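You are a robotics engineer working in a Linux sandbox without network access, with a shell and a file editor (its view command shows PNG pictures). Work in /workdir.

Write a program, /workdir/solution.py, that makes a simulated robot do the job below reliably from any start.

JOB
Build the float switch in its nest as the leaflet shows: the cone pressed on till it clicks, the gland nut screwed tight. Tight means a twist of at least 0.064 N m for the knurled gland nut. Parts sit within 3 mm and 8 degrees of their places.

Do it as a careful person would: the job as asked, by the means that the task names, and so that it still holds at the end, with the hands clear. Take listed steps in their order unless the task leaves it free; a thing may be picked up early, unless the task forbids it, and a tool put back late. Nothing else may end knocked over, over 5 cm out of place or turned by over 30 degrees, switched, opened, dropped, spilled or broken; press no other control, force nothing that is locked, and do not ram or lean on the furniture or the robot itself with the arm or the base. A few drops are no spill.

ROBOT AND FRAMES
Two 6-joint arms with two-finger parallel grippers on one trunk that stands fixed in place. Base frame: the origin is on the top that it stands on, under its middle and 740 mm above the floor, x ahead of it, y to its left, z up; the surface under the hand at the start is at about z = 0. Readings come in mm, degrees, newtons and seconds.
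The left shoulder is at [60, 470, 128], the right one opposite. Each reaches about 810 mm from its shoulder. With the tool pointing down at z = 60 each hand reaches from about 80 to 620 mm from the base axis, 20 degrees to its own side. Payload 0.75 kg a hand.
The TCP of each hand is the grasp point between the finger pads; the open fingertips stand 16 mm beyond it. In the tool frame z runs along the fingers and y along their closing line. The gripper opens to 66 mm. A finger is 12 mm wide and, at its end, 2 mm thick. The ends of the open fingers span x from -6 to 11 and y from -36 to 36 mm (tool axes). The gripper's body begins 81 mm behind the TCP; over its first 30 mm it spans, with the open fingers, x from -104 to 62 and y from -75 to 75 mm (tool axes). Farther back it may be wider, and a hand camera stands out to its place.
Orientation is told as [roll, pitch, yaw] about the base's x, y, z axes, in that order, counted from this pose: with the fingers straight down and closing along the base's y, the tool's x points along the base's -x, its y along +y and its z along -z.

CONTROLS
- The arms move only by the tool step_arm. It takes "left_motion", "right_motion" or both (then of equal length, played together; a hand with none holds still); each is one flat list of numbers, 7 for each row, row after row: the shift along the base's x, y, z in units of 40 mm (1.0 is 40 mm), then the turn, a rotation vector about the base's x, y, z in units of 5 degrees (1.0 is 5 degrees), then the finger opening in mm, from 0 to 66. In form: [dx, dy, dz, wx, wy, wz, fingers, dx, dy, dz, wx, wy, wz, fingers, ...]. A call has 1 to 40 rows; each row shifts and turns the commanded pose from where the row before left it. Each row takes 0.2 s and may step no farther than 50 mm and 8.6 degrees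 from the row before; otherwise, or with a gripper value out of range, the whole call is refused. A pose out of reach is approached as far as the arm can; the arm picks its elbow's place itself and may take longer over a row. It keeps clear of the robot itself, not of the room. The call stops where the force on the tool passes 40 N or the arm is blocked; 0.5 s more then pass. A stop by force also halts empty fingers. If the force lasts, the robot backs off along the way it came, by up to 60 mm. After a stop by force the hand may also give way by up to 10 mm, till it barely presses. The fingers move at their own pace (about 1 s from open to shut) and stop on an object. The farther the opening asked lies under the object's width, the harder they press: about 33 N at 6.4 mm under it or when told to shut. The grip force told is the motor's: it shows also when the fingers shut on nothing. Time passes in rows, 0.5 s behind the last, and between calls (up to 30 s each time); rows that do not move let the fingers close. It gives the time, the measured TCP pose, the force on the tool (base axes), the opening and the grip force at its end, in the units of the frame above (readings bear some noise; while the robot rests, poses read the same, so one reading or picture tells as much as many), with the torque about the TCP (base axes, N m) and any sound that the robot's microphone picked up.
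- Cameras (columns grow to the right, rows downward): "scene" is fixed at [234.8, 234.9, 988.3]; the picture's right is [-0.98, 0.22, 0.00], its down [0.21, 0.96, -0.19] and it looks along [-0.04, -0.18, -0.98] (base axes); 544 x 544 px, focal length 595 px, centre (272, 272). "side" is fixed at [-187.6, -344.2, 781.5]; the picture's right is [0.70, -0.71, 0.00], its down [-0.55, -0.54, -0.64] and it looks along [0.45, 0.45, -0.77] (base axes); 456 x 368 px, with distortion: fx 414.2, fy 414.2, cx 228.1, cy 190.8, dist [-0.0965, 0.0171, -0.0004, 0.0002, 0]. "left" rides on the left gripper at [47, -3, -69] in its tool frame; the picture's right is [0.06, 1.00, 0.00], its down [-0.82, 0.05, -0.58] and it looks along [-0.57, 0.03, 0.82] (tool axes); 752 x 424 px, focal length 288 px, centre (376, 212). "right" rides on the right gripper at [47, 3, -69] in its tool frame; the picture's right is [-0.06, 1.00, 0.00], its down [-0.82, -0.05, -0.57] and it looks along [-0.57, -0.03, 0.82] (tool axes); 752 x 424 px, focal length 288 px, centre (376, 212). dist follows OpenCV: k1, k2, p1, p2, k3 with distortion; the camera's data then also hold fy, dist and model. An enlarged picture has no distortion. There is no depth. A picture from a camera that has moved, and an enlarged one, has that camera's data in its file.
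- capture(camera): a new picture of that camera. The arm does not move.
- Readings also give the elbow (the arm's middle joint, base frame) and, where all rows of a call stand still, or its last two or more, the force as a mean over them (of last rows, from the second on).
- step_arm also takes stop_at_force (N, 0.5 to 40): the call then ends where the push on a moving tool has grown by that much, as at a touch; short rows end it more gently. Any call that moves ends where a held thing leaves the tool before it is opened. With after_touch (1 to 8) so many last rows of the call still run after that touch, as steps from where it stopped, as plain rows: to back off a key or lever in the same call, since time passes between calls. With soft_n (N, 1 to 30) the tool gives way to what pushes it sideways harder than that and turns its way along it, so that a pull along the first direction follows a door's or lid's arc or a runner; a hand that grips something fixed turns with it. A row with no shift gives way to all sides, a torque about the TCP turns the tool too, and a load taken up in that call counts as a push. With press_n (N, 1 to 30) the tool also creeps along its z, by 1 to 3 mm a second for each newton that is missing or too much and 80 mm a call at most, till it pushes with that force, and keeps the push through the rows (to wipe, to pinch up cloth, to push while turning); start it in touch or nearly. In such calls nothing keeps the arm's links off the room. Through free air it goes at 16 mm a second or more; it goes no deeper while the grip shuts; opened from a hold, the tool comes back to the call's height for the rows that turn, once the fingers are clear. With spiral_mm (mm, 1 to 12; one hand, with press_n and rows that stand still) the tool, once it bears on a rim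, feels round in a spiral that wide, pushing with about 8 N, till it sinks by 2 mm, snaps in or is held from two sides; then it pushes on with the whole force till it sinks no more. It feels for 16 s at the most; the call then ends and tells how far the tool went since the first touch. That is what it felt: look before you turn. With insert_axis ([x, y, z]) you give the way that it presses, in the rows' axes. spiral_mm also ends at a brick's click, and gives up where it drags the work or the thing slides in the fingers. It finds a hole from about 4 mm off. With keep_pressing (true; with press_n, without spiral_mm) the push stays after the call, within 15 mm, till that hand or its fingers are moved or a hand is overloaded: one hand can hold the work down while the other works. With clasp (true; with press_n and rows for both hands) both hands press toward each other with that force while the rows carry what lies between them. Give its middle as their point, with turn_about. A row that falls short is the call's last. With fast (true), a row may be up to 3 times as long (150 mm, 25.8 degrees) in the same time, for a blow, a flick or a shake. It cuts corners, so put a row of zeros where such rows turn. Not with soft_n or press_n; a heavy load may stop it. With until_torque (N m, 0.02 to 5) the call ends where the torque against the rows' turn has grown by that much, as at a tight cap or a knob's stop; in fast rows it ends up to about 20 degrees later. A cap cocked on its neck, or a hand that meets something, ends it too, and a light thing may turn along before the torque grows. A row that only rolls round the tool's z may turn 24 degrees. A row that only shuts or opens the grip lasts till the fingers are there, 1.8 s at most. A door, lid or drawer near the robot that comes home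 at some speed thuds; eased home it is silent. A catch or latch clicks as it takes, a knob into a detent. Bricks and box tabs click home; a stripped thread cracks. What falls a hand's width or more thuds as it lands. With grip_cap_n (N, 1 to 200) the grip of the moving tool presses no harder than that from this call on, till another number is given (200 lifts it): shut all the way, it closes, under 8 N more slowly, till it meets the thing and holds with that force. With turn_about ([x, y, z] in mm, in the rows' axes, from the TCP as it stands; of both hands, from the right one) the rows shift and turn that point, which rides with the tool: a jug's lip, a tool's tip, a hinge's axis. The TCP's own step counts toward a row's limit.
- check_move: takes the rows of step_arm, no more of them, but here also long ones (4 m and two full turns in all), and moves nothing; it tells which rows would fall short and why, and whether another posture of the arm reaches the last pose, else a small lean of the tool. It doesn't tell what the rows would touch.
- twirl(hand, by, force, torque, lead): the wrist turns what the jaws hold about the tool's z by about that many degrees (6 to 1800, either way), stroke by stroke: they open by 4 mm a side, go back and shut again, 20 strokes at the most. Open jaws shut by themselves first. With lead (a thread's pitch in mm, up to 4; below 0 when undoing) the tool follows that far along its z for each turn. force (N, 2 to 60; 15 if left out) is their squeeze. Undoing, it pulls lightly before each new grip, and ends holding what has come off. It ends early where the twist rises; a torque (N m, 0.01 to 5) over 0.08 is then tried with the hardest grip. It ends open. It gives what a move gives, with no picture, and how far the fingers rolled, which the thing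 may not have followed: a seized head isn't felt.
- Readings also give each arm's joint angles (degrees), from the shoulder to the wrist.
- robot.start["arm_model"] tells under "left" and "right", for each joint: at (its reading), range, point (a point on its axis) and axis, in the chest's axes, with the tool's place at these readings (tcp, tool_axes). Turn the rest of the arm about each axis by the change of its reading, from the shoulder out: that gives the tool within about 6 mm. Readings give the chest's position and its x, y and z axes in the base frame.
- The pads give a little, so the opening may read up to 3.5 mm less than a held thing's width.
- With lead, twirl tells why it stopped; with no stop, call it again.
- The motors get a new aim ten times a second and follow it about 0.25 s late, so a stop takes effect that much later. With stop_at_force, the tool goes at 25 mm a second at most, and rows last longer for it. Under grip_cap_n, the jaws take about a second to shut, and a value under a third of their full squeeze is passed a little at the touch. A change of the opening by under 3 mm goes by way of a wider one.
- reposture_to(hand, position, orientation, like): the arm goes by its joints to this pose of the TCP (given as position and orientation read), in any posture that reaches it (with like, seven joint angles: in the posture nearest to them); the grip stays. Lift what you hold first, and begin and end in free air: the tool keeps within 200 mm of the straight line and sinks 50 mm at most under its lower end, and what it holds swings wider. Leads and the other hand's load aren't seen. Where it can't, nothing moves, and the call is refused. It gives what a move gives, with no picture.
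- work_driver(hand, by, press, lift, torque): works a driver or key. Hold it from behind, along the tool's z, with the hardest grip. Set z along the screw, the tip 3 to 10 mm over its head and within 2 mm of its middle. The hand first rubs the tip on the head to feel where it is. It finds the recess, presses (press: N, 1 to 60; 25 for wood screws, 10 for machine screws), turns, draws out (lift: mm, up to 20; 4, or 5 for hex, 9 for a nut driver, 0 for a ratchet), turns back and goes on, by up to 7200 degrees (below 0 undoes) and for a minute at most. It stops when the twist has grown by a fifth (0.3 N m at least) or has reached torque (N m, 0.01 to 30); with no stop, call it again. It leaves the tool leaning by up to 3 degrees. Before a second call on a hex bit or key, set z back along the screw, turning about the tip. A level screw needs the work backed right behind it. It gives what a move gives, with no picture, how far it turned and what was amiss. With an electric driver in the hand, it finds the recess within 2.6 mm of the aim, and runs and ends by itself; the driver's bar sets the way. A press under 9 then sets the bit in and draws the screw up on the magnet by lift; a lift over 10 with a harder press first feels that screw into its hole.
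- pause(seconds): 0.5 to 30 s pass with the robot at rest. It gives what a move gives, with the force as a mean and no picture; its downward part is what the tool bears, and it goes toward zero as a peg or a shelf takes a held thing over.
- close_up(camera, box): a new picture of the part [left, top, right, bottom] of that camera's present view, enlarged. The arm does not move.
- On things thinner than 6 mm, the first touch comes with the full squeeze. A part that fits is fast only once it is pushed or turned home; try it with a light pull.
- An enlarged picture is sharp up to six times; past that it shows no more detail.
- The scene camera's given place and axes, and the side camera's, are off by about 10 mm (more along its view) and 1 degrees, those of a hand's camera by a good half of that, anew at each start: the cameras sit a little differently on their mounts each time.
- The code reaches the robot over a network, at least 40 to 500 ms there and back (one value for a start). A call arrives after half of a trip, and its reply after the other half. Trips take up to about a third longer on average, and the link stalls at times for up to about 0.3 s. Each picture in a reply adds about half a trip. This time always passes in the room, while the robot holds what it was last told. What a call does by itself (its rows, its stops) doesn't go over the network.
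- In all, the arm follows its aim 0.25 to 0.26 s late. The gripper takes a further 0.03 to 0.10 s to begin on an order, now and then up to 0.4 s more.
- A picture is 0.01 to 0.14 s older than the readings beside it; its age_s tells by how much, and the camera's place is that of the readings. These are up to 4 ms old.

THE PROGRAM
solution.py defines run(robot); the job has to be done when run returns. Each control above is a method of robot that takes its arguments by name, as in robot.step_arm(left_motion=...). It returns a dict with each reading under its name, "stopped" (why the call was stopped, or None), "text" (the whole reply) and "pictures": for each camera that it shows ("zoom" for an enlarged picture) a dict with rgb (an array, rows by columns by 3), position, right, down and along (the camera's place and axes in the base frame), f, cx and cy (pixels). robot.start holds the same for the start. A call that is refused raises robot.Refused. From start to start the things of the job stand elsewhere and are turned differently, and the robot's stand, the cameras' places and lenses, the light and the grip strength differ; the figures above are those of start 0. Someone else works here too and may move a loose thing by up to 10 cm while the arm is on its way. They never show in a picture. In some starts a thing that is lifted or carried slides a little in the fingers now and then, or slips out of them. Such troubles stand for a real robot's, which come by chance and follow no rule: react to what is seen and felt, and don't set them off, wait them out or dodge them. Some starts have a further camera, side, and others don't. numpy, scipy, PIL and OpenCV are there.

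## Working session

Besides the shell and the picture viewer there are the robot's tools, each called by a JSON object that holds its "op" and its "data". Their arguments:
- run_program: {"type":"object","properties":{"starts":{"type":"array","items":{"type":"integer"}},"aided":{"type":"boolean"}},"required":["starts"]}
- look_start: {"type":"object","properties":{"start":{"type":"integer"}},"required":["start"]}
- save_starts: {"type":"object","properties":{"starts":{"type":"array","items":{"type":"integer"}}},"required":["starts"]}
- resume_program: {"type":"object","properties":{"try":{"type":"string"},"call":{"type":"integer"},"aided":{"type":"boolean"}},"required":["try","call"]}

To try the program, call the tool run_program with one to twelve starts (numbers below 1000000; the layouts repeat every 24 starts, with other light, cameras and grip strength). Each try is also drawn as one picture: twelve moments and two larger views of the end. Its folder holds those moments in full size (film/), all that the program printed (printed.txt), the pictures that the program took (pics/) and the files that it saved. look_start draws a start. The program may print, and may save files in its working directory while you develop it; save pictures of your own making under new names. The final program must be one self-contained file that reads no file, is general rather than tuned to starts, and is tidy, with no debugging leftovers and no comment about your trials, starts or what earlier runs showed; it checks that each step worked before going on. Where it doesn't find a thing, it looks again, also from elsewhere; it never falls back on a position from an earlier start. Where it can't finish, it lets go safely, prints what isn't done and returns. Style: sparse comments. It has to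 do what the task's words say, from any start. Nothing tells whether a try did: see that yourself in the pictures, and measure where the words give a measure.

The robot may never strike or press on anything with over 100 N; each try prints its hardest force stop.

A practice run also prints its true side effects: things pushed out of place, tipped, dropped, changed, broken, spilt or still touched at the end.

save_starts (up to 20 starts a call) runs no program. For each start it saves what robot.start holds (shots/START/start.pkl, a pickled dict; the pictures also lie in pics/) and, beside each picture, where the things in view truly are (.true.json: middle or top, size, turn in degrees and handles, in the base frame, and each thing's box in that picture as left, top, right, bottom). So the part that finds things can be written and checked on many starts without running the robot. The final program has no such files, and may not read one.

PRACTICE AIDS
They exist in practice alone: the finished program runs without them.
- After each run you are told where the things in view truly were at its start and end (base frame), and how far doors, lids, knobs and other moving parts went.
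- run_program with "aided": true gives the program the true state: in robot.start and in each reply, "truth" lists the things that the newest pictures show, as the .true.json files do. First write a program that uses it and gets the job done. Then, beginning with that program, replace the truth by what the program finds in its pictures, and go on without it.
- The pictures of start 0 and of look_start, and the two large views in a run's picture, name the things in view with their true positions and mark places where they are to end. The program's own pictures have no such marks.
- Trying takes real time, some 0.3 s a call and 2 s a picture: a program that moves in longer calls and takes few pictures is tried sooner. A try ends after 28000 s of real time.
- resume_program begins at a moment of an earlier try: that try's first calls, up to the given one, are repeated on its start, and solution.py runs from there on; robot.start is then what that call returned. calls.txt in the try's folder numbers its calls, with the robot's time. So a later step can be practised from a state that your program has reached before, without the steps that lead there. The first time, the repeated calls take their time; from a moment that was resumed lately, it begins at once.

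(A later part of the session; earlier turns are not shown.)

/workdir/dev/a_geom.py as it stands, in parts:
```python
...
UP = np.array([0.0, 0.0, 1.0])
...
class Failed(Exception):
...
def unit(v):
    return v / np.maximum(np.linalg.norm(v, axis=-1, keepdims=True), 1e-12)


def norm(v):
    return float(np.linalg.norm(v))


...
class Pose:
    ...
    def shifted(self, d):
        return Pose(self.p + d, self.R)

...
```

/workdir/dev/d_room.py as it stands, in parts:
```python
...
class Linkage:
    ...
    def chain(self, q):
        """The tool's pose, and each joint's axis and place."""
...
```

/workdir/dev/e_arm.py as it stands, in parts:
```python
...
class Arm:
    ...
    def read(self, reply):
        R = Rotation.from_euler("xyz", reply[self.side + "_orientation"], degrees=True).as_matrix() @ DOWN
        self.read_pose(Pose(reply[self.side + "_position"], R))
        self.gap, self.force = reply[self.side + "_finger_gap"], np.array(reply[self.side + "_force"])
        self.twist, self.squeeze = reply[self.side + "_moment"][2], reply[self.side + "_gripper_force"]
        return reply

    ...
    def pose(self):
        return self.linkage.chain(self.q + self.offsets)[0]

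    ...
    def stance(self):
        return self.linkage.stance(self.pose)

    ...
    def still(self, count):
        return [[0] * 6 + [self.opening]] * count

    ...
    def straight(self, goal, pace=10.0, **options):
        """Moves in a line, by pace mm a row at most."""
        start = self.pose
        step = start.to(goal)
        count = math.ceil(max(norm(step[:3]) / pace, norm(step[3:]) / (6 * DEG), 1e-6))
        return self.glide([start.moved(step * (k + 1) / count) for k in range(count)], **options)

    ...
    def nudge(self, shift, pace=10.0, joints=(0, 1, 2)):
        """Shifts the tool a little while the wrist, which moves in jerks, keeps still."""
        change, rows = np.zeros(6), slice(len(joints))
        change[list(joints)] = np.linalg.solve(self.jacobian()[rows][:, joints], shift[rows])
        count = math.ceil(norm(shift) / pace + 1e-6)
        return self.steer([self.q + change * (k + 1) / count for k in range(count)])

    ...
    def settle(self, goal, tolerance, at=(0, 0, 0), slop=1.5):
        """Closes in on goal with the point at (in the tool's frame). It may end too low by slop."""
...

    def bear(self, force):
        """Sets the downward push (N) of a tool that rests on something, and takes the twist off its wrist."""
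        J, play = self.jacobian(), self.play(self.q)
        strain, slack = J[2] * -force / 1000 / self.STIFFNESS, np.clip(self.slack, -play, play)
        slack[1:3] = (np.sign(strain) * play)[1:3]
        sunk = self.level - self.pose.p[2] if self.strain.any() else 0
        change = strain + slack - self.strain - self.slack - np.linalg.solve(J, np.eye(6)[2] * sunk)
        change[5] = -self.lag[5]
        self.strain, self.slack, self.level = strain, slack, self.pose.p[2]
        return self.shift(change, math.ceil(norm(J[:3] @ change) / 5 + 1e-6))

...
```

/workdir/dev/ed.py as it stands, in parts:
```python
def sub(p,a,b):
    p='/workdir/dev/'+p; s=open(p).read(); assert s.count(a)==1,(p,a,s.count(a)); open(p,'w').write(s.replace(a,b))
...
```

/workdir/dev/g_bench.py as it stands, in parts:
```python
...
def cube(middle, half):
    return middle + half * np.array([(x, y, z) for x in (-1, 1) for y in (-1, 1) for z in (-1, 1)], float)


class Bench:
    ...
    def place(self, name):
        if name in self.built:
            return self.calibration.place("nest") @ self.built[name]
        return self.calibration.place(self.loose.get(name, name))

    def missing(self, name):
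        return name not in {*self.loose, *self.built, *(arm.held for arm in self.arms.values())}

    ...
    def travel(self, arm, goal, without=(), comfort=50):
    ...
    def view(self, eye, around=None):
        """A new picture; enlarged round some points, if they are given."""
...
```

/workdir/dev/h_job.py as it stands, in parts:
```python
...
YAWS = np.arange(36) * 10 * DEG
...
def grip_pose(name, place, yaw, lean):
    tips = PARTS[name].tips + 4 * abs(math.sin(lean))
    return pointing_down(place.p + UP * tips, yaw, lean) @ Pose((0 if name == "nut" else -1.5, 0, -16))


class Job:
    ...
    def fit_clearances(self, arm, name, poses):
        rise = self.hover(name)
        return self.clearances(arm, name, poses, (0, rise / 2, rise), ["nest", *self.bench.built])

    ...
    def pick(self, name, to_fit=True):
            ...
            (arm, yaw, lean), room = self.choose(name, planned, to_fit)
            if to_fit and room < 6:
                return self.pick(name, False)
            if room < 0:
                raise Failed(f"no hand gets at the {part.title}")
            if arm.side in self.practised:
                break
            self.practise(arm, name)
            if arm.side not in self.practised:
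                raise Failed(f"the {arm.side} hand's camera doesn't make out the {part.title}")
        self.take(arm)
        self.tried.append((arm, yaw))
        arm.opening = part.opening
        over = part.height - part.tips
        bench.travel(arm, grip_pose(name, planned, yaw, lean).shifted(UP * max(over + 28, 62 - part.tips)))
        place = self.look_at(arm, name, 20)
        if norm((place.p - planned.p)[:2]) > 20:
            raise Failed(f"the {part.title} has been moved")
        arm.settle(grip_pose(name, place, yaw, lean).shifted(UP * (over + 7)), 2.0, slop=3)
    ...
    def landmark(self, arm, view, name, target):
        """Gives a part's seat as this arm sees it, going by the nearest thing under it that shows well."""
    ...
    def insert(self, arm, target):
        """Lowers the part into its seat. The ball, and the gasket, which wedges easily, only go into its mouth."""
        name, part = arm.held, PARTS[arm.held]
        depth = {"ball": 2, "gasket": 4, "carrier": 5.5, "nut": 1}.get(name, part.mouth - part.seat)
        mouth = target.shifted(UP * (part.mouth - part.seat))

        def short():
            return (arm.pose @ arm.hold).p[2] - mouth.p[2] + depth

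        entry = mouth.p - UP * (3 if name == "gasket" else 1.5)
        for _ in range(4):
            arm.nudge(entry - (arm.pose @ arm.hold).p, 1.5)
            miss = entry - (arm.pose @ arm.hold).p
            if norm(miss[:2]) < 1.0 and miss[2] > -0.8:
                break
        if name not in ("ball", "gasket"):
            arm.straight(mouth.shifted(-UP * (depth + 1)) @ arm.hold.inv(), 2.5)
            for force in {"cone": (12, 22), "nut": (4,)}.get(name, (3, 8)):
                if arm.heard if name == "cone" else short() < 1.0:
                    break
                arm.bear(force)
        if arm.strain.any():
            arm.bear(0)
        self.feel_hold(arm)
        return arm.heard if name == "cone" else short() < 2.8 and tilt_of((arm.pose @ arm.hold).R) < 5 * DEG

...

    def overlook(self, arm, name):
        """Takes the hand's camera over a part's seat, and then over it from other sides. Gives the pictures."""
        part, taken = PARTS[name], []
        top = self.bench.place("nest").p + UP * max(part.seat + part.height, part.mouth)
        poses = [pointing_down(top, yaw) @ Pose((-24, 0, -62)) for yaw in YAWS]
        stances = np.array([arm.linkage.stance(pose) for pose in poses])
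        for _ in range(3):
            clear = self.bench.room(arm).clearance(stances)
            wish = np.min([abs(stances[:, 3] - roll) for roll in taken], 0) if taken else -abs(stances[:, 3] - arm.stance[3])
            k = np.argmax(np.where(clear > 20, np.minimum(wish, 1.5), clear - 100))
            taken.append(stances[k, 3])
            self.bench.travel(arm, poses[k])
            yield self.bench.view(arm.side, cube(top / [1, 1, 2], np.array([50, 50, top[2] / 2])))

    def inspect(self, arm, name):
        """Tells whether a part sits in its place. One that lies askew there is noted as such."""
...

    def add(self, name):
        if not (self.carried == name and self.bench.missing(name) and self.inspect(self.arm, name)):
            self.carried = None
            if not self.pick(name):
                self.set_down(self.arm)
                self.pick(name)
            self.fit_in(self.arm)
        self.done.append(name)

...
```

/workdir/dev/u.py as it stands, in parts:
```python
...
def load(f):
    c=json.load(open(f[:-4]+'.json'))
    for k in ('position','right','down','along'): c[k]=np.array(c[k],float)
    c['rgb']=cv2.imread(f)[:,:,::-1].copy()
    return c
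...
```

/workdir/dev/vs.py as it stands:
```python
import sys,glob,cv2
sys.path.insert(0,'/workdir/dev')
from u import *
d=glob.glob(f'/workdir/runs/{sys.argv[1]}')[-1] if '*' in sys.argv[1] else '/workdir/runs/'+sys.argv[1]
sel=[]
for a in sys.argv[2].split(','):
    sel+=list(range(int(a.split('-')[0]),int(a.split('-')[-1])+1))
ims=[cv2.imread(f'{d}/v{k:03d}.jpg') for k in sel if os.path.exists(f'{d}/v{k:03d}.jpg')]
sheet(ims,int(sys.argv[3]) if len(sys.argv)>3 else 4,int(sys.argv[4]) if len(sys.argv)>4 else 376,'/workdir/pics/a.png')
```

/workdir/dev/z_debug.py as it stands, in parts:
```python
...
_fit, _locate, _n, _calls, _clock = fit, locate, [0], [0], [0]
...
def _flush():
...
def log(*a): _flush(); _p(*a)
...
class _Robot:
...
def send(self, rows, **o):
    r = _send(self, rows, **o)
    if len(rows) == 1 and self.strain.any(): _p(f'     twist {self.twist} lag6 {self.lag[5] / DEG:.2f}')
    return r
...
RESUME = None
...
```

```bash
cd /workdir; python3 dev/vs.py 037_start8 59-67 3 520; ls runs/037_start8 | head -50; cat dev/c_fit.py | sed -n 1,270p
```

```text
calls.txt
film
film.png
log.txt
pics
printed.txt
solution.py
v045.jpg
v046.jpg
v047.jpg
v048.jpg
v049.jpg
v050.jpg
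v051.jpg
v052.jpg
v053.jpg
v054.jpg
v055.jpg
v056.jpg
v057.jpg
v058.jpg
v059.jpg
v060.jpg
v061.jpg
v062.jpg
v063.jpg
v064.jpg
v065.jpg
v066.jpg
v067.jpg

# ---------------------------------------------------------------- pictures

def ramp(x, low, high):
    return np.clip((x - low) / (high - low), 0, 1)


class View:
    """A picture with its camera. Colours are scaled so that the bench mat looks the same in any light."""
    MAT = np.array([62.0, 118.0, 86.0])

    def __init__(self, picture, camera=None, gain=None):
        self.camera = camera or self.told_camera(picture)
        self.f = float(picture["f"])
        self.centre = np.array([picture["cx"], picture["cy"]], float) - 0.5
        raw = np.asarray(picture["rgb"], np.float32)
        self.size = np.array(raw.shape[1::-1])
        self.gain = self.mat_gain(raw) if gain is None else gain
        self.image = cv2.GaussianBlur(raw, (0, 0), 0.7) * self.gain.astype(np.float32)

    @staticmethod
    def told_camera(picture):
        u, _, v = np.linalg.svd(np.column_stack([picture[k] for k in ("right", "down", "along")]))
        return Pose(picture["position"], u @ v)

    @classmethod
    def mat_gain(cls, raw):
        small = cv2.blur(raw, (5, 5))[::4, ::4].reshape(-1, 3)
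        green = small[(small[:, 1] > 1.3 * small[:, 0]) & (small[:, 1] > 1.08 * small[:, 2]) & (small[:, 1] > 25)]
        return cls.MAT / np.median(green, 0) if len(green) > 200 else np.ones(3)

    def project(self, points):
        local = self.camera.inv()(points)
        return self.centre + self.f * local[..., :2] / np.maximum(local[..., 2:], 1e-3)

    def rays(self, uv):
        xy = (np.asarray(uv, float) - self.centre) / self.f
        return unit(np.concatenate([xy, np.ones_like(xy[..., :1])], -1)) @ self.camera.R.T

    def on_level(self, uv, z):
        rays = self.rays(uv)
        return self.camera.p + rays * (z - self.camera.p[2]) / rays[..., 2:]

    def within(self, uv, margin=0):
        return ((uv >= margin) & (uv <= self.size - 1 - margin)).all(-1)

    def scale(self, point):
        """Pixels per mm at a point."""
        return self.f / max(self.camera.inv()(point)[2], 1.0)

    def sample(self, uv, image=None):
        uv = uv.astype(np.float32)
        return cv2.remap(self.image if image is None else image, uv[..., 0], uv[..., 1], cv2.INTER_LINEAR,
                         borderMode=cv2.BORDER_REPLICATE)


def likeness(colour, rgb):
    """How well (0 to 1) colours fit a colour's name."""
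    r, g, b = rgb[..., 0] + 4, rgb[..., 1] + 4, rgb[..., 2] + 4
    if colour == "orange":
        return ramp(r / g, 1.1, 1.35) * ramp(r / b, 1.5, 2.2)
    if colour == "blue":
        return ramp(b / r, 1.5, 2.0) * ramp(b / g, 1.2, 1.5)
    if colour == "tan":
        return ramp(r / b, 1.3, 1.55) * ramp(r / g, 1.35, 1.22) * ramp(r / g, 0.95, 1.05)
    if colour == "dark":
        return ramp(g - r, 42, 15) * ramp(g, 105, 75) * ramp(b / r, 2.0, 1.6) * ramp(r / b, 1.9, 1.45)
    mat = ramp(g / r, 1.25, 1.55) * ramp(g / b, 1.05, 1.2)
    if colour == "mat":
        return mat
    plain = (1 - mat) * ramp(r / b, 1.9, 1.45) * ramp(b / r, 2.0, 1.55)
    if colour == "black":
        return ramp(g, 85, 55) * np.maximum(plain, ramp(g, 45, 30) * ramp(r / b, 1.9, 1.45) * ramp(b / r, 2.0, 1.55))
    if colour == "white":
        return plain * ramp(g, 90, 150)
    return plain


class Fit:
    def __init__(self, pose, support=0.0, count=0, information=None):
        self.pose, self.support, self.count, self.information = pose, support, count, information


def visible_edges(view, solids, pose, hiders, spacing):
    """Edge points in view: place, pixel, pixel normal, colour, and whether the thing lies on either side."""
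    eye = pose.inv()(view.camera.p)
    step = spacing / view.scale(pose.p)
    parts = [solid.edges(eye, step) for solid in solids]
    colours = np.concatenate([[solid.colour] * len(part) for solid, part in zip(solids, parts)])
    edges = np.vstack(parts)
    points = pose(edges[:, :3])
    uv = view.project(points)
    along = view.project(points + 0.1 * edges[:, 3:6] @ pose.R.T) - uv
    lifted = points + 0.15 * edges[:, 6:] @ pose.R.T - view.camera.p
    far = np.linalg.norm(lifted, axis=1)
    keep = view.within(uv, 3) & (np.linalg.norm(along, axis=1) > 0.02 * view.scale(pose.p))
    keep[keep] = depth_of([(solids, pose), *hiders], view.camera.p, unit(lifted[keep])) > far[keep] - 0.1
    points, uv, colours, far = points[keep], uv[keep], colours[keep], far[keep]
    normal = unit(along[keep][:, ::-1] * [1, -1])
    own, free = [], np.ones(len(uv), bool)
    for side in (-2.0, 2.0):
        rays = view.rays(uv + side * normal)
        own.append(np.isfinite(depth_of([(solids, pose)], view.camera.p, rays)))
        free &= depth_of(hiders, view.camera.p, rays) > far - 1
    return points[free], uv[free], normal[free], colours[free], np.column_stack(own)[free]


def edge_candidates(view, uv, normal, colours, own, reach, best=4):
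    """For each edge point the offsets and weights of the likeliest picture edges along its normal."""
    offsets = np.arange(-reach - 3, reach + 4, dtype=float)
    tangent = normal[:, ::-1] * [1, -1]
    line = uv[:, None] + offsets[:, None] * normal[:, None]
    profile = sum(view.sample(line + k * tangent[:, None]) for k in (-2.4, -0.8, 0.8, 2.4)) / 4
    slope = np.linalg.norm(profile[:, 2:] - profile[:, :-2], axis=2)
    left, mid, right = slope[:, 1:-3], slope[:, 2:-2], slope[:, 3:-1]
    weight = mid ** 2 / (mid ** 2 + 12.0 ** 2) * ((mid >= left) & (mid > right)) * view.within(line[:, 3:-3], 1)
    sides = profile[:, :-6], profile[:, 6:]
    for colour in set(colours):
        rows = colours == colour
        like = [likeness(colour, side[rows]) for side in sides]
        mat = [likeness("mat", side[rows]) for side in sides]
        factor = 0.1 + 0.9 * np.maximum(*like)
        for k in (0, 1):
            factor = factor * np.where(own[rows, k, None], 1 - 0.8 * mat[k], 1 - 0.5 * like[k])
        weight[rows] *= factor
    place = offsets[3:-3] + np.clip((left - right) / (2 * np.minimum(left + right - 2 * mid, -1e-6)), -0.5, 0.5)
    order = np.argsort(-weight, axis=1)[:, :best]
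    return np.take_along_axis(place, order, 1), np.take_along_axis(weight, order, 1)


def pixel_jacobian(view, points, normal, origin):
    local = view.camera.inv()(points)
    push = np.column_stack([normal, -(normal * local[:, :2]).sum(1) / local[:, 2]]) * view.f / local[:, 2:]
    push = push @ view.camera.R.T
    return np.hstack([push, np.cross(points - origin, push)])


def fit(view, solids, guess, spread, hiders=(), tries=40):
    """Fits a shape to the edges in a picture. spread is the guess's doubt: 3 shifts (mm), 3 turns (rad)."""
    spread = np.array(spread, float)
    prior = np.diag(1 / spread ** 2)
    pose, result = guess, Fit(guess)
    random = np.random.default_rng(0)
    for stage in range(4):
        points, uv, normal, colours, own = visible_edges(view, solids, pose, hiders, 5.0)
        if len(uv) < 12:
            return Fit(guess)
        J = pixel_jacobian(view, points, normal, pose.p)
        doubt = np.percentile(np.linalg.norm(J * spread, axis=1), 80)
        reach = int(np.clip(2.2 * doubt, 5, 70)) if stage == 0 else (8, 4, 4)[stage - 1]
        place, weight = edge_candidates(view, uv, normal, colours, own, reach, 6 if stage == 0 else 3)
        back = pose.to(guess)
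        steps = np.zeros((tries if stage == 0 else 1, 6))
        steps[1:] = random.normal(size=(len(steps) - 1, 6)) * spread
        outer = (J[:, :, None] * J[:, None]).reshape(-1, 36)
        for width in np.geomspace(max(reach / 5, 1.2), 1.5 if stage == 0 else 0.8, 10 if stage == 0 else 5):
            miss = place - (steps @ J.T)[:, :, None]
            w = weight * np.exp(-0.5 * (miss / width) ** 2)
            w /= w.sum(2, keepdims=True) + 0.1
            information = (w.sum(2) @ outer).reshape(-1, 6, 6) / (3 * width) ** 2
            pull = (w * place).sum(2) @ J / (3 * width) ** 2 + prior @ back
            steps = np.linalg.solve(information + prior, pull[..., None])[..., 0]
        miss = place - (steps @ J.T)[:, :, None]
        match = (weight * np.exp(-0.5 * (miss / 1.3) ** 2)).max(2)
        k = np.argmax(match.sum(1) - (((steps - back) / spread) ** 2).sum(1))
        pose = pose.moved(steps[k])
        result = Fit(pose, float(match[k].mean()), len(uv), information[k])
    return result


def refit(view, solids, guess, narrow, wide, hiders):
    """Fits a shape close to the guess, unless it clearly fits better farther off."""
    near, far = (fit(view, solids, guess, spread, hiders, 80) for spread in (narrow, wide))
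    if far.support < 0.4:
        far = max(far, fit(view, solids, guess, 2 * np.array(wide), hiders, 200), key=lambda f: f.support)
    return far if far.support > near.support + 0.1 else near


def locate(view, solids, guess, reach, hiders=()):
    """Slides a shape's coloured silhouette up to reach mm across the picture; gives the best pose and its score."""
    edges = np.vstack([solid.edges(guess.inv()(view.camera.p), 4.0)[:, :3] for solid in solids])
    outline = view.project(guess(edges))
    low, high = outline.min(0), outline.max(0)
    cell = max((high - low).max() / 60, 0.7)
    scale = view.scale(guess.p) / cell
    band, shift = max(2, int(4 * scale)), int(math.ceil(reach * scale))
    pad = band + shift + 1
    u, v = (low[k] + cell * np.arange(-pad, (high - low)[k] / cell + pad) for k in (0, 1))
    grid = np.stack(np.meshgrid(u, v), -1)
    rgb = view.sample(grid, cv2.blur(view.image, (int(cell) | 1,) * 2))
    seen = view.within(grid)
    if hiders:
        seen &= (depth_of(hiders, view.camera.p, view.rays(grid).reshape(-1, 3)) > norm(guess.p - view.camera.p)
                 ).reshape(seen.shape)
    inner = grid[shift:len(v) - shift, shift:len(u) - shift]
    rays = view.rays(inner).reshape(-1, 3)
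    depths = np.array([depth_of([([solid], guess)], view.camera.p, rays).reshape(inner.shape[:2]) for solid in solids])
    body = np.isfinite(depths.min(0))
    rim = ndimage.binary_dilation(body, iterations=band) & ~body

    def total(image, mask):
        return cv2.matchTemplate((image * seen).astype(np.float32), mask.astype(np.float32), cv2.TM_CCORR)

    def area(mask):
        return np.maximum(total(1, mask), 0.4 * mask.sum() + 1e-6)

    like = [likeness(solid.colour, rgb) for solid in solids]
    inside = sum(total(image, body & (depths.argmin(0) == k)) for k, image in enumerate(like)) / area(body)
    score = inside - 0.7 * total(like[0], rim) / area(rim)
    row, column = np.unravel_index(np.argmax(score), score.shape)
    middle = guess(edges.mean(0))
    ray = view.rays(view.project(middle) + cell * np.array([column - shift, row - shift]))
    axis = guess.R[:, 2] if abs(guess.R[:, 2] @ ray) > 0.4 else UP
    spot = view.camera.p + ray * ((middle - view.camera.p) @ axis) / (ray @ axis)
    return guess.shifted(spot - middle), float(score[row, column])


def find_leaflet(view):
    """Searches, coarse to fine, for the face with paper inside its edges and mat outside."""
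    evidence = (likeness("white", view.image) - likeness("mat", view.image)).astype(np.float32)
    across, up = np.linspace(-190, 190, 12), np.linspace(20, 280, 6)
    best = np.zeros(3)
    for reach, step, span, notch, band in ((700, 28, 180, 8, 26), (32, 8, 8, 2, 12), (8, 2, 2, 0.5, 6)):
        inside = [leaflet_face(across, [band]), leaflet_face([band - 210, 210 - band], up),
                  leaflet_face(across[1::3], up[1:4])]
        outside = [leaflet_face(across, [-2 * band]), leaflet_face([-210 - band, 210 + band], up)]
        points = np.vstack(inside + outside)
        signs = np.where(np.arange(len(points)) < sum(map(len, inside)), 1.0, -1.0)
        shifts = np.arange(-reach, reach + 1, step)
        spots = np.stack(np.meshgrid(shifts, shifts, [0]), -1).reshape(-1, 3) + [*best[:2], 0]
        options = []
        for yaw in best[2] + np.arange(-span, span + notch, notch) * DEG:
            uv = view.project(spots[:, None] + upright((0, 0, 0), yaw)(points))
            scores = (view.sample(uv, evidence) * view.within(uv)) @ signs / len(signs)
            options.append((scores.max(), *spots[scores.argmax(), :2], yaw))
        score, *best = max(options)
    return upright((*best[:2], 0), best[2]), score


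def blobs(view, colour, level, inner, outer, blind):
    """Spots on the bench, best first, where a disc or ring of a colour lies with mat around it."""
    cell = 2.5 if outer < 40 else 5.0
    grid = np.stack(np.meshgrid(np.arange(-450, 750, cell), np.arange(-750, 750, cell), [level]), -1)[:, :, 0]
    uv = view.project(grid)
    blur = max(0.4 * cell * view.scale(view.on_level(view.centre, 0)), 0.3)
    rgb = view.sample(uv, cv2.GaussianBlur(view.image, (0, 0), blur))
    seen = (view.within(uv) & (view.sample(uv, blind) == 0)).astype(np.float32)
    like, mat = likeness(colour, rgb), likeness("mat", rgb)
    size = math.ceil((1.3 * outer + 14) / cell)
    r = cell * np.hypot(*np.mgrid[-size:size + 1, -size:size + 1])

    def mean(image, mask):
        mask = mask.astype(np.float32) / mask.sum()
        return cv2.filter2D(image * seen, -1, mask) / np.maximum(cv2.filter2D(seen, -1, mask), 0.6)

    score = mean(like, (r >= inner) & (r <= outer)) * (0.2 + 0.8 * mean(mat, (r > 1.3 * outer + 5) & (r <= size * cell)))
    if inner:
        score *= mean(mat, r < inner - 6)
    peaks = (score == ndimage.maximum_filter(score, int(outer / cell) * 2 + 3)) & (score > 0.12)
    order = np.argsort(-score[peaks])
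    return list(zip(grid[peaks][order] * [1, 1, 0], score[peaks][order]))
```

View /workdir/pics/a.png

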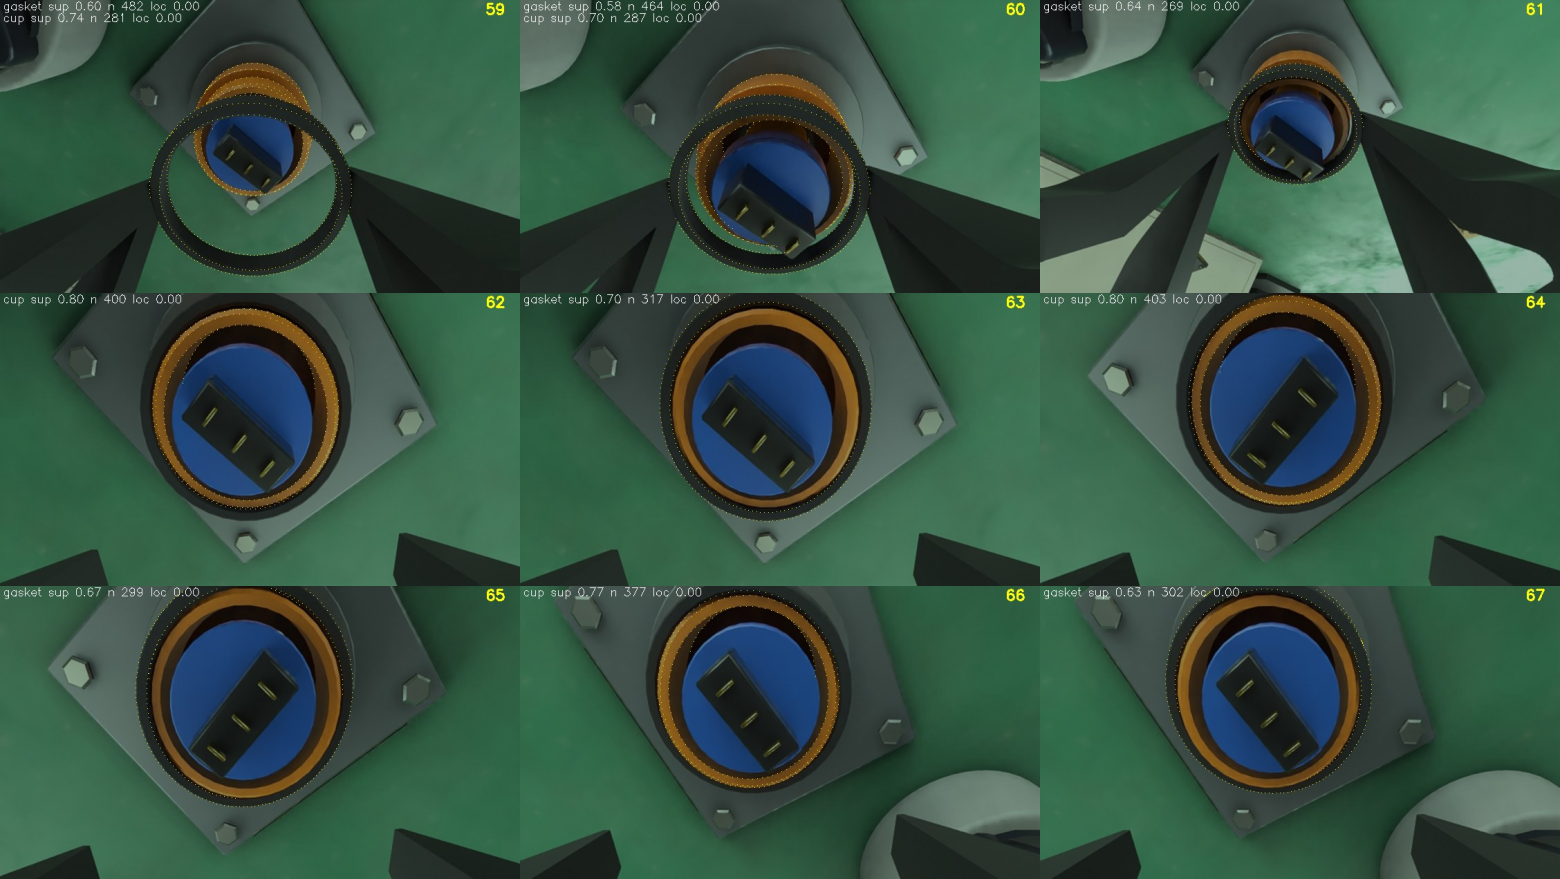

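```bash
cd /workdir; cat > /tmp/p.py <<'EOF'
exec(open('/workdir/dev/ed.py').read())
sub('h_job.py', '''        entry = mouth.p - UP * (3 if name == "gasket" else 1.5)
        for _ in range(4):
            arm.nudge(entry - (arm.pose @ arm.hold).p, 1.5)
            miss = entry - (arm.pose @ arm.hold).p
            if norm(miss[:2]) < 1.0 and miss[2] > -0.8:
                break
''', '''        arm.lower(mouth.p - UP * (3 if name == "gasket" else 1.5), arm.hold.p)
''')
sub('e_arm.py', '''    def bear(self, force):
''', '''    def lower(self, spot, at):
        """Eases the point at (in the tool's frame) down to a spot, as far as it goes."""
        for _ in range(4):
            self.nudge(spot - self.pose(at), 1.5)
            miss = spot - self.pose(at)
            if norm(miss[:2]) < 1.0 and miss[2] > -0.8:
                return

    def bear(self, force):
''')
sub('h_job.py', '''    def overlook(self, arm, name):
''', '''    def hangs(self, name):
        """Tells whether this is the gasket, caught askew round the cup's neck."""
        built = self.bench.built
        return name == "gasket" and name in built and norm(built[name].p[:2]) < 2 and built[name].p[2] < 56

    def press_gasket(self, arm):
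        """Pushes the gasket down the neck with the fingertips, one of them on its high side."""
        bench, seat = self.bench, self.seat("gasket")
        poses = [grip_pose("gasket", seat, yaw, 0) for yaw in YAWS]
        lean = unit(bench.place("gasket").R[:2, 2] + 1e-6)
        merit = [10 * abs(pose.R[:2, 1] @ lean) - abs(arm.linkage.stance(pose)[3] - arm.stance[3]) / 2 for pose in poses]
        yaw = YAWS[np.argmax(np.minimum(self.fit_clearances(arm, "gasket", poses), 15) + merit)]
        arm.opening = 55.5
        bench.travel(arm, grip_pose("gasket", seat.shifted(UP * 50), yaw, 0))
        for tolerance in (1.0, 0.5):
            seat = self.landmark(arm, bench.view(arm.side, cube(seat.p - UP * 10, 45)), "gasket", seat)
            if not seat:
                raise Failed("the seat of the gasket doesn't show")
            arm.settle(grip_pose("gasket", seat.shifted(UP * 23), yaw, 0), tolerance, slop=2)
        for rise in (15, 8):
            arm.lower(grip_pose("gasket", seat.shifted(UP * rise), yaw, 0).p, (0, 0, 0))
        del bench.built["gasket"]
        arm.straight(arm.pose.shifted(UP * 35), 6)

    def overlook(self, arm, name):
''')
sub('h_job.py', '''    def add(self, name):
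        if not''', '''    def add(self, name):
        if self.hangs(name):
            self.press_gasket(self.arm)
        if not''')
EOF
python3 /tmp/p.py; cat dev/ed.py; cat dev/build.py; cat dev/lib.py; tail -5 runs/037_start8/calls.txt; wc -l runs/037_start8/calls.txt
```

```text
def sub(p,a,b):
    p='/workdir/dev/'+p; s=open(p).read(); assert s.count(a)==1,(p,a,s.count(a)); open(p,'w').write(s.replace(a,b))
def cut(p,a,b,new):
    p='/workdir/dev/'+p; s=open(p).read(); i=s.index(a); j=s.index(b,i) if b else len(s); open(p,'w').write(s[:i]+new+s[j:])
import glob,sys
extra=[a for a in sys.argv[1:] if a.endswith('.py')]
parts=sorted(glob.glob('/workdir/dev/[a-h]_*.py'))+['/workdir/dev/'+a for a in extra]
text='\n\n\n'.join(open(p).read().strip('\n') for p in parts)+'\n'
rest=[a for a in sys.argv[1:] if not a.endswith('.py')]
if rest: text=text.replace('RESUME = None', f"RESUME = '/workdir/runs/{rest[0]}/state_{rest[1]}.pkl'")
open('/workdir/solution.py','w').write(text)
import glob,sys
sys.path.insert(0,'/workdir/dev')
from u import *
for f in sorted(glob.glob('/workdir/dev/[a-h]_*.py')): exec(compile(open(f).read(),f,'exec'))
np.set_printoptions(precision=2,suppress=True,linewidth=200)
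def draw(view,things,hiders=(),im=None,col=(0,255,255),k=1,sp=5.0):
    if im is None: im=cv2.resize(np.clip(view.image[:,:,::-1],0,255).astype(np.uint8),None,fx=k,fy=k,interpolation=cv2.INTER_CUBIC)
    for i,(s,p) in enumerate(things):
        e=visible_edges(view,s,p,list(hiders)+[t for j,t in enumerate(things) if j!=i],sp)
        for u in e[1]:
            x,y=ip((u+.5)*k-.5); im[max(y,0):y+1+(k>1),max(x,0):x+1+(k>1)]=col
    return im
import types
_mod=sys.modules['sol']=types.ModuleType('sol')
for _k,_v in list(globals().items()):
    if isinstance(_v,type): setattr(_mod,_k,_v)
class _Robot: pass
_mod._Robot=_Robot
def state(run,n): return pickle.load(open(f'/workdir/runs/{run}/state_{n}.pkl','rb'))[0]
def view_at(bench,eye,path):
    pic=load(path)
    if eye in bench.arms: bench.arms[eye].read_pose(View.told_camera(pic)@bench.calibration.told[eye].inv())
    return View(pic,bench.calibration.camera(eye),bench.gains.get(eye))
243 346.3 s close_up
244 351.5 s step_arm
245 351.7 s close_up
246 357.4 s step_arm
247 357.5 s close_up
247 runs/037_start8/calls.txt
```

```bash
cd /workdir; cat > /tmp/p.py <<'EOF'
exec(open('/workdir/dev/ed.py').read())
sub('h_job.py', '''        if not (self.carried == name and self.bench.missing(name) and self.inspect(self.arm, name)):
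            self.carried = None
''', '''        if not (self.carried == name and self.bench.missing(name) and self.inspect(self.arm, name)):
            if self.hangs(name):
                raise Failed("the gasket hangs askew on the neck")
            self.carried = None
''')
EOF
python3 /tmp/p.py
cat > dev/n10.py <<'EOF'
def run(robot):
    job, _calls[0], _n[0] = pickle.load(open(RESUME, 'rb')); r = _Robot(robot); job.bench.robot = r
    for arm in job.bench.arms.values(): arm.robot = r
    try:
        arm = job.arm; lag = arm.lag
        arm.held = None; arm.opening = 64.5
        arm.send(arm.still(2)); arm.command = arm.linkage.chain(arm.q + lag)[0]
        job.carried = 'gasket'
        job.inspect(arm, 'gasket')
        job.run()
    except Exception: log(traceback.format_exc())
    _flush()
EOF
python3 dev/build.py z_debug.py n10.py 034_start8 146
```

```text
(no output)
```

{"op": "resume_program", "data": {"try": "037_start8", "call": 247}}

```text
start 8: the program ran to its end; ended at 644 s after 121 calls; force stops 0; side effects: none; picture: runs/038_start8/film.png
truly, at the start (base frame, mm): float cup middle [156.0, -287.0, 25.0], turned -9.0 degrees; ball guide middle [243.0, -235.0, 25.0], turned -70.0 degrees; steel ball middle [281.0, -134.0, 10.0], turned 22.0 degrees; microswitch carrier middle [198.0, -101.0, 13.0], turned -120.0 degrees; float gasket middle [58.0, -117.0, 4.0], turned 49.0 degrees; float cone middle [-112.0, 163.0, 30.0], turned 129.0 degrees; knurled gland nut middle [76.0, 149.0, 11.0], turned -173.0 degrees; ball rest middle [332.0, -191.0, 6.0], turned 135.0 degrees
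truly, at the end (base frame, mm): float cup middle [127.0, -56.0, 33.0], turned 12.0 degrees; microswitch carrier middle [126.0, -57.0, 66.0], turned -36.0 degrees; float gasket middle [127.0, -57.0, 46.0], turned 81.0 degrees; float cone middle [-101.0, 231.0, 30.0], turned 138.0 degrees; knurled gland nut middle [76.0, 149.0, 11.0], turned -173.0 degrees; ball rest middle [332.0, -191.0, 6.0], turned 135.0 degrees
Mishap: the left hand's camera doesn't make out the cone. Trying again.
Mishap: the left hand's camera doesn't make out the cone. Trying again.
Mishap: the left hand's camera doesn't make out the cone. Trying again.
Mishap: the left hand's camera doesn't make out the cone. Trying again.
Mishap: the left hand's camera doesn't make out the cone. Trying again.
Giving up: the left hand's camera doesn't make out the cone. Not done: fitting the cone, fitting the gland nut, tightening the gland nut.
```

```bash
cd /workdir; head -60 runs/038_start8/log.txt | cut -c1-200
```

```text
travel(right, [115.83 -35.27 120.  ]) -> None miss [-0.9   0.33  1.    0.19  0.13  0.22] stance [ 82.56 438.19 119.    27.22   0.22] #148(+1) t362
   [45] cup sup 0.79 n 368 loc 0.00 at [123.23 -57.59   7.62] tilt [0.   0.13] yaw 145
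landmark(right, ., gasket, [124.04 -57.82  42.2 ]) -> [123.23 -57.48  41.88]  #149(+0) t362
   [46] gasket sup 0.65 n 315 loc 0.00 at [123.16 -57.96  47.87] tilt [-0.21 10.06] yaw 151
travel(right, [148.04 -57.82 120.  ]) -> None miss [ 0.94  0.29 11.41 -0.16 -2.14 -0.1 ] stance [ 78.06 421.09 108.59 -77.97   2.14] #150(+1) t368
   [47] cup sup 0.81 n 396 loc 0.00 at [123.82 -58.34   7.96] tilt [ 0.1  -0.15] yaw 145
landmark(right, ., gasket, [124.04 -57.82  42.2 ]) -> [123.92 -58.47  42.17]  #151(+0) t368
   [48] gasket sup 0.66 n 334 loc 0.00 at [123.72 -58.94  48.13] tilt [1.34 7.82] yaw 151
travel(right, [101.49 -66.03 120.  ]) -> None miss [-0.56  0.11  0.47 -0.85  2.75  0.14] stance [ 84.06 406.14 119.53 115.8    2.88] #152(+1) t376
   [49] cup sup 0.81 n 345 loc 0.00 at [122.28 -57.79   7.67] tilt [-0.19  0.  ] yaw 145
landmark(right, ., gasket, [124.04 -57.82  42.2 ]) -> [122.11 -57.79  41.92]  #153(+0) t376
   [50] gasket sup 0.78 n 271 loc 0.00 at [122.23 -58.33  47.84] tilt [0.09 8.41] yaw 151
inspect(right, gasket) -> False  #153(+6) t376
== (gasket) #153 t376
travel(right, [122.54 -57.82 110.2 ]) -> None miss [ 0.18  0.32 -0.48  0.38  0.2  -0.44] stance [ 81.39 416.65 110.68  99.04   0.2 ] #154(+1) t380
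   [51] cup sup 0.75 n 303 loc 0.00 at [122.51 -57.58   7.79] tilt [-0.12  0.01] yaw 145
landmark(right, ., gasket, [124.04 -57.82  42.2 ]) -> [122.4  -57.57  42.02]  #155(+0) t380
settle([120.9  -57.57  83.02], 1.00) -> None miss [-0.64  0.21  1.21] [-0.09 -0.11  0.58] #161(+6) t387
   [52] cup sup 0.77 n 275 loc 0.00 at [122.41 -57.48   8.03] tilt [-0.13  0.02] yaw 145
landmark(right, ., gasket, [122.4  -57.57  42.02]) -> [122.31 -57.46  42.23]  #162(+0) t387
settle([120.81 -57.46  83.23], 0.50) -> None miss [-0.12 -0.36 -0.66] [-0.38 -0.2   0.4 ] #167(+5) t393
travel(right, [100.41 -61.99 120.  ]) -> None miss [-0.13  0.37 -1.67 -0.26  0.11  0.14] stance [ 84.32 409.75 121.67 105.53   0.15] #174(+1) t405
   [53] cup sup 0.85 n 396 loc 0.00 at [122.29 -56.87   7.85] tilt [-0.19  0.01] yaw 145
landmark(right, ., gasket, [124.04 -57.82  42.2 ]) -> [122.12 -56.86  42.07]  #175(+0) t405
   [54] gasket sup 0.74 n 169 loc 0.00 at [122.11 -57.43  41.46] tilt [0.08 0.83] yaw 150
inspect(right, gasket) -> True  #175(+2) t405
add(gasket) -> None  #175(+22) t405
== (cone) #175 t405
choose(cone, [-114.56  158.88    0.  ], True) -> ((left, 1.57, 0.00), 40.43)  #175(+0) t405
travel(right, [ 276.51 -345.1   340.  ]) -> None miss [ 8.68  1.72 -1.02 -0.54 -2.29 -1.88] stance [ 30.68 241.64 341.02   1.18   1.69] #176(+1) t412
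travel(left, [-128.56  158.88  150.  ]) -> None miss [-3.56 -0.82  0.5  -0.4   0.6   0.2 ] stance [-120.81  361.18  149.5   120.62   -0.6 ] #177(+1) t419
   [55] fingers sup 0.49 n 217 loc 0.00 at [-0.05  0.09  0.28] tilt [ 0.01 -0.13] yaw 0
   [56] cone sup 0.63 n 226 loc 0.51 at [-138.03  172.75    8.97] tilt [ 5.47 -1.56] yaw 0
travel(left, [-112.21  156.07  115.  ]) -> None miss [ 2.18 -2.34 -0.68 -0.48 -0.54 -0.3 ] stance [-119.24  356.98  115.68 -120.46   -0.68] #181(+2) t429
   [57] cone sup 0.00 n 0 loc 0.02 at [-110.59  174.82   -0.  ] tilt [0. 0.] yaw 0
travel(left, [-112.21  162.14  115.  ]) -> None miss [-0.1   0.57 -0.    0.63  0.27  0.1 ] stance [-119.17  353.12  115.     -0.92   -0.41] #183(+1) t434
   [58] cone sup 0.00 n 0 loc 0.00 at [-124.91  162.12   -0.  ] tilt [0. 0.] yaw 0
travel(left, [-144.79  243.82  155.95]) -> None miss [ 1.07  0.46 -0.52  0.09  0.26  0.06] stance [-132.26  306.1   156.46   62.2   -24.17] #185(+1) t438
   [59] cone sup 0.00 n 0 loc 0.07 at [-108.56  179.57   -0.  ] tilt [0. 0.] yaw 0
travel(left, [-51.99 170.03 124.29]) -> None miss [-0.62  0.44 -2.16  0.43 -0.53 -1.15] stance [-110.35  320.29  126.44  -58.5   -24.6 ] #187(+1) t442
   [60] cone sup 0.00 n 0 loc 0.00 at [-116.62  150.42    0.  ] tilt [0. 0.] yaw 0
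travel(left, [-166.07  159.11  205.72]) -> None miss [ 1.4   2.32  5.46 -0.96 -0.34  0.53] stance [-126.    387.02  200.27  -54.54   23.65] #189(+1) t446
   [61] cone sup 0.00 n 0 loc 0.00 at [-113.24  145.94    0.  ] tilt [0. 0.] yaw 0
practise(left, cone) -> None  #190(+15) t446
pick(cone) FAILED the left hand's camera doesn't make out the cone #190 t446
add(cone) FAILED the left hand's camera doesn't make out the cone #190 t446
!! Mishap: the left hand's camera doesn't make out the cone. Trying again.
set_fingers(66.00) -> None gap 66.1 sq 0.1 F [ 7.5  7.1 -3.8] z 200.4 #191(+1) t448
back_off() -> None  #191(+1) t448
== (cone) #191 t448
choose(cone, [-113.96  159.11    0.  ], True) -> ((left, 1.57, 0.00), 40.32)  #191(+0) t448
travel(left, [-127.96  159.11  150.  ]) -> None miss [-0.83 -1.56 -1.95  0.19  1.24  0.18] stance [-121.18  361.44  151.95  121.     -1.24] #192(+1) t455
   [62] fingers sup 0.60 n 216 loc 0.00 at [-0.02  0.05  0.1 ] tilt [-0.06 -0.08] yaw 0
   [63] cone sup 0.00 n 0 loc 0.00 at [-104.36  149.31   -0.  ] tilt [0. 0.] yaw 0
travel(left, [-112.21  156.07  115.  ]) -> None miss [-0.9  -0.81  0.35 -0.39 -0.54 -0.05] stance [-118.69  356.83  114.65 -121.26   -0.61] #196(+2) t466
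   [64] cone sup 0.00 n 0 loc 0.02 at [-110.7   174.83   -0.  ] tilt [0. 0.] yaw 0
travel(left, [-112.21  162.13  115.  ]) -> None miss [-1.09 -1.31 -0.02  0.39  0.09  0.22] stance [-119.18  351.    115.02   -1.04   -0.3 ] #198(+1) t471
   [65] cone sup 0.00 n 0 loc 0.00 at [-110.89  150.14   -0.  ] tilt [0. 0.] yaw 0
travel(left, [-144.8   243.82  155.95]) -> None miss [ 2.41 -0.05  0.35  0.1   0.04 -0.02] stance [-132.51  306.64  155.59   62.53  -24.11] #200(+1) t474
   [66] cone sup 0.00 n 0 loc 0.08 at [-108.77  179.67    0.  ] tilt [0. 0.] yaw 0
```

```bash
cd /workdir; cat > /tmp/p.py <<'EOF'
exec(open('/workdir/dev/ed.py').read())
sub('h_job.py', '''            if arm.side not in self.practised:
                raise Failed(''', '''            if arm.side not in self.practised:
                bench.loose.pop(name, None)
                raise Failed(''')
EOF
python3 /tmp/p.py; python3 dev/build.py z_debug.py
```

```text
(no output)
```

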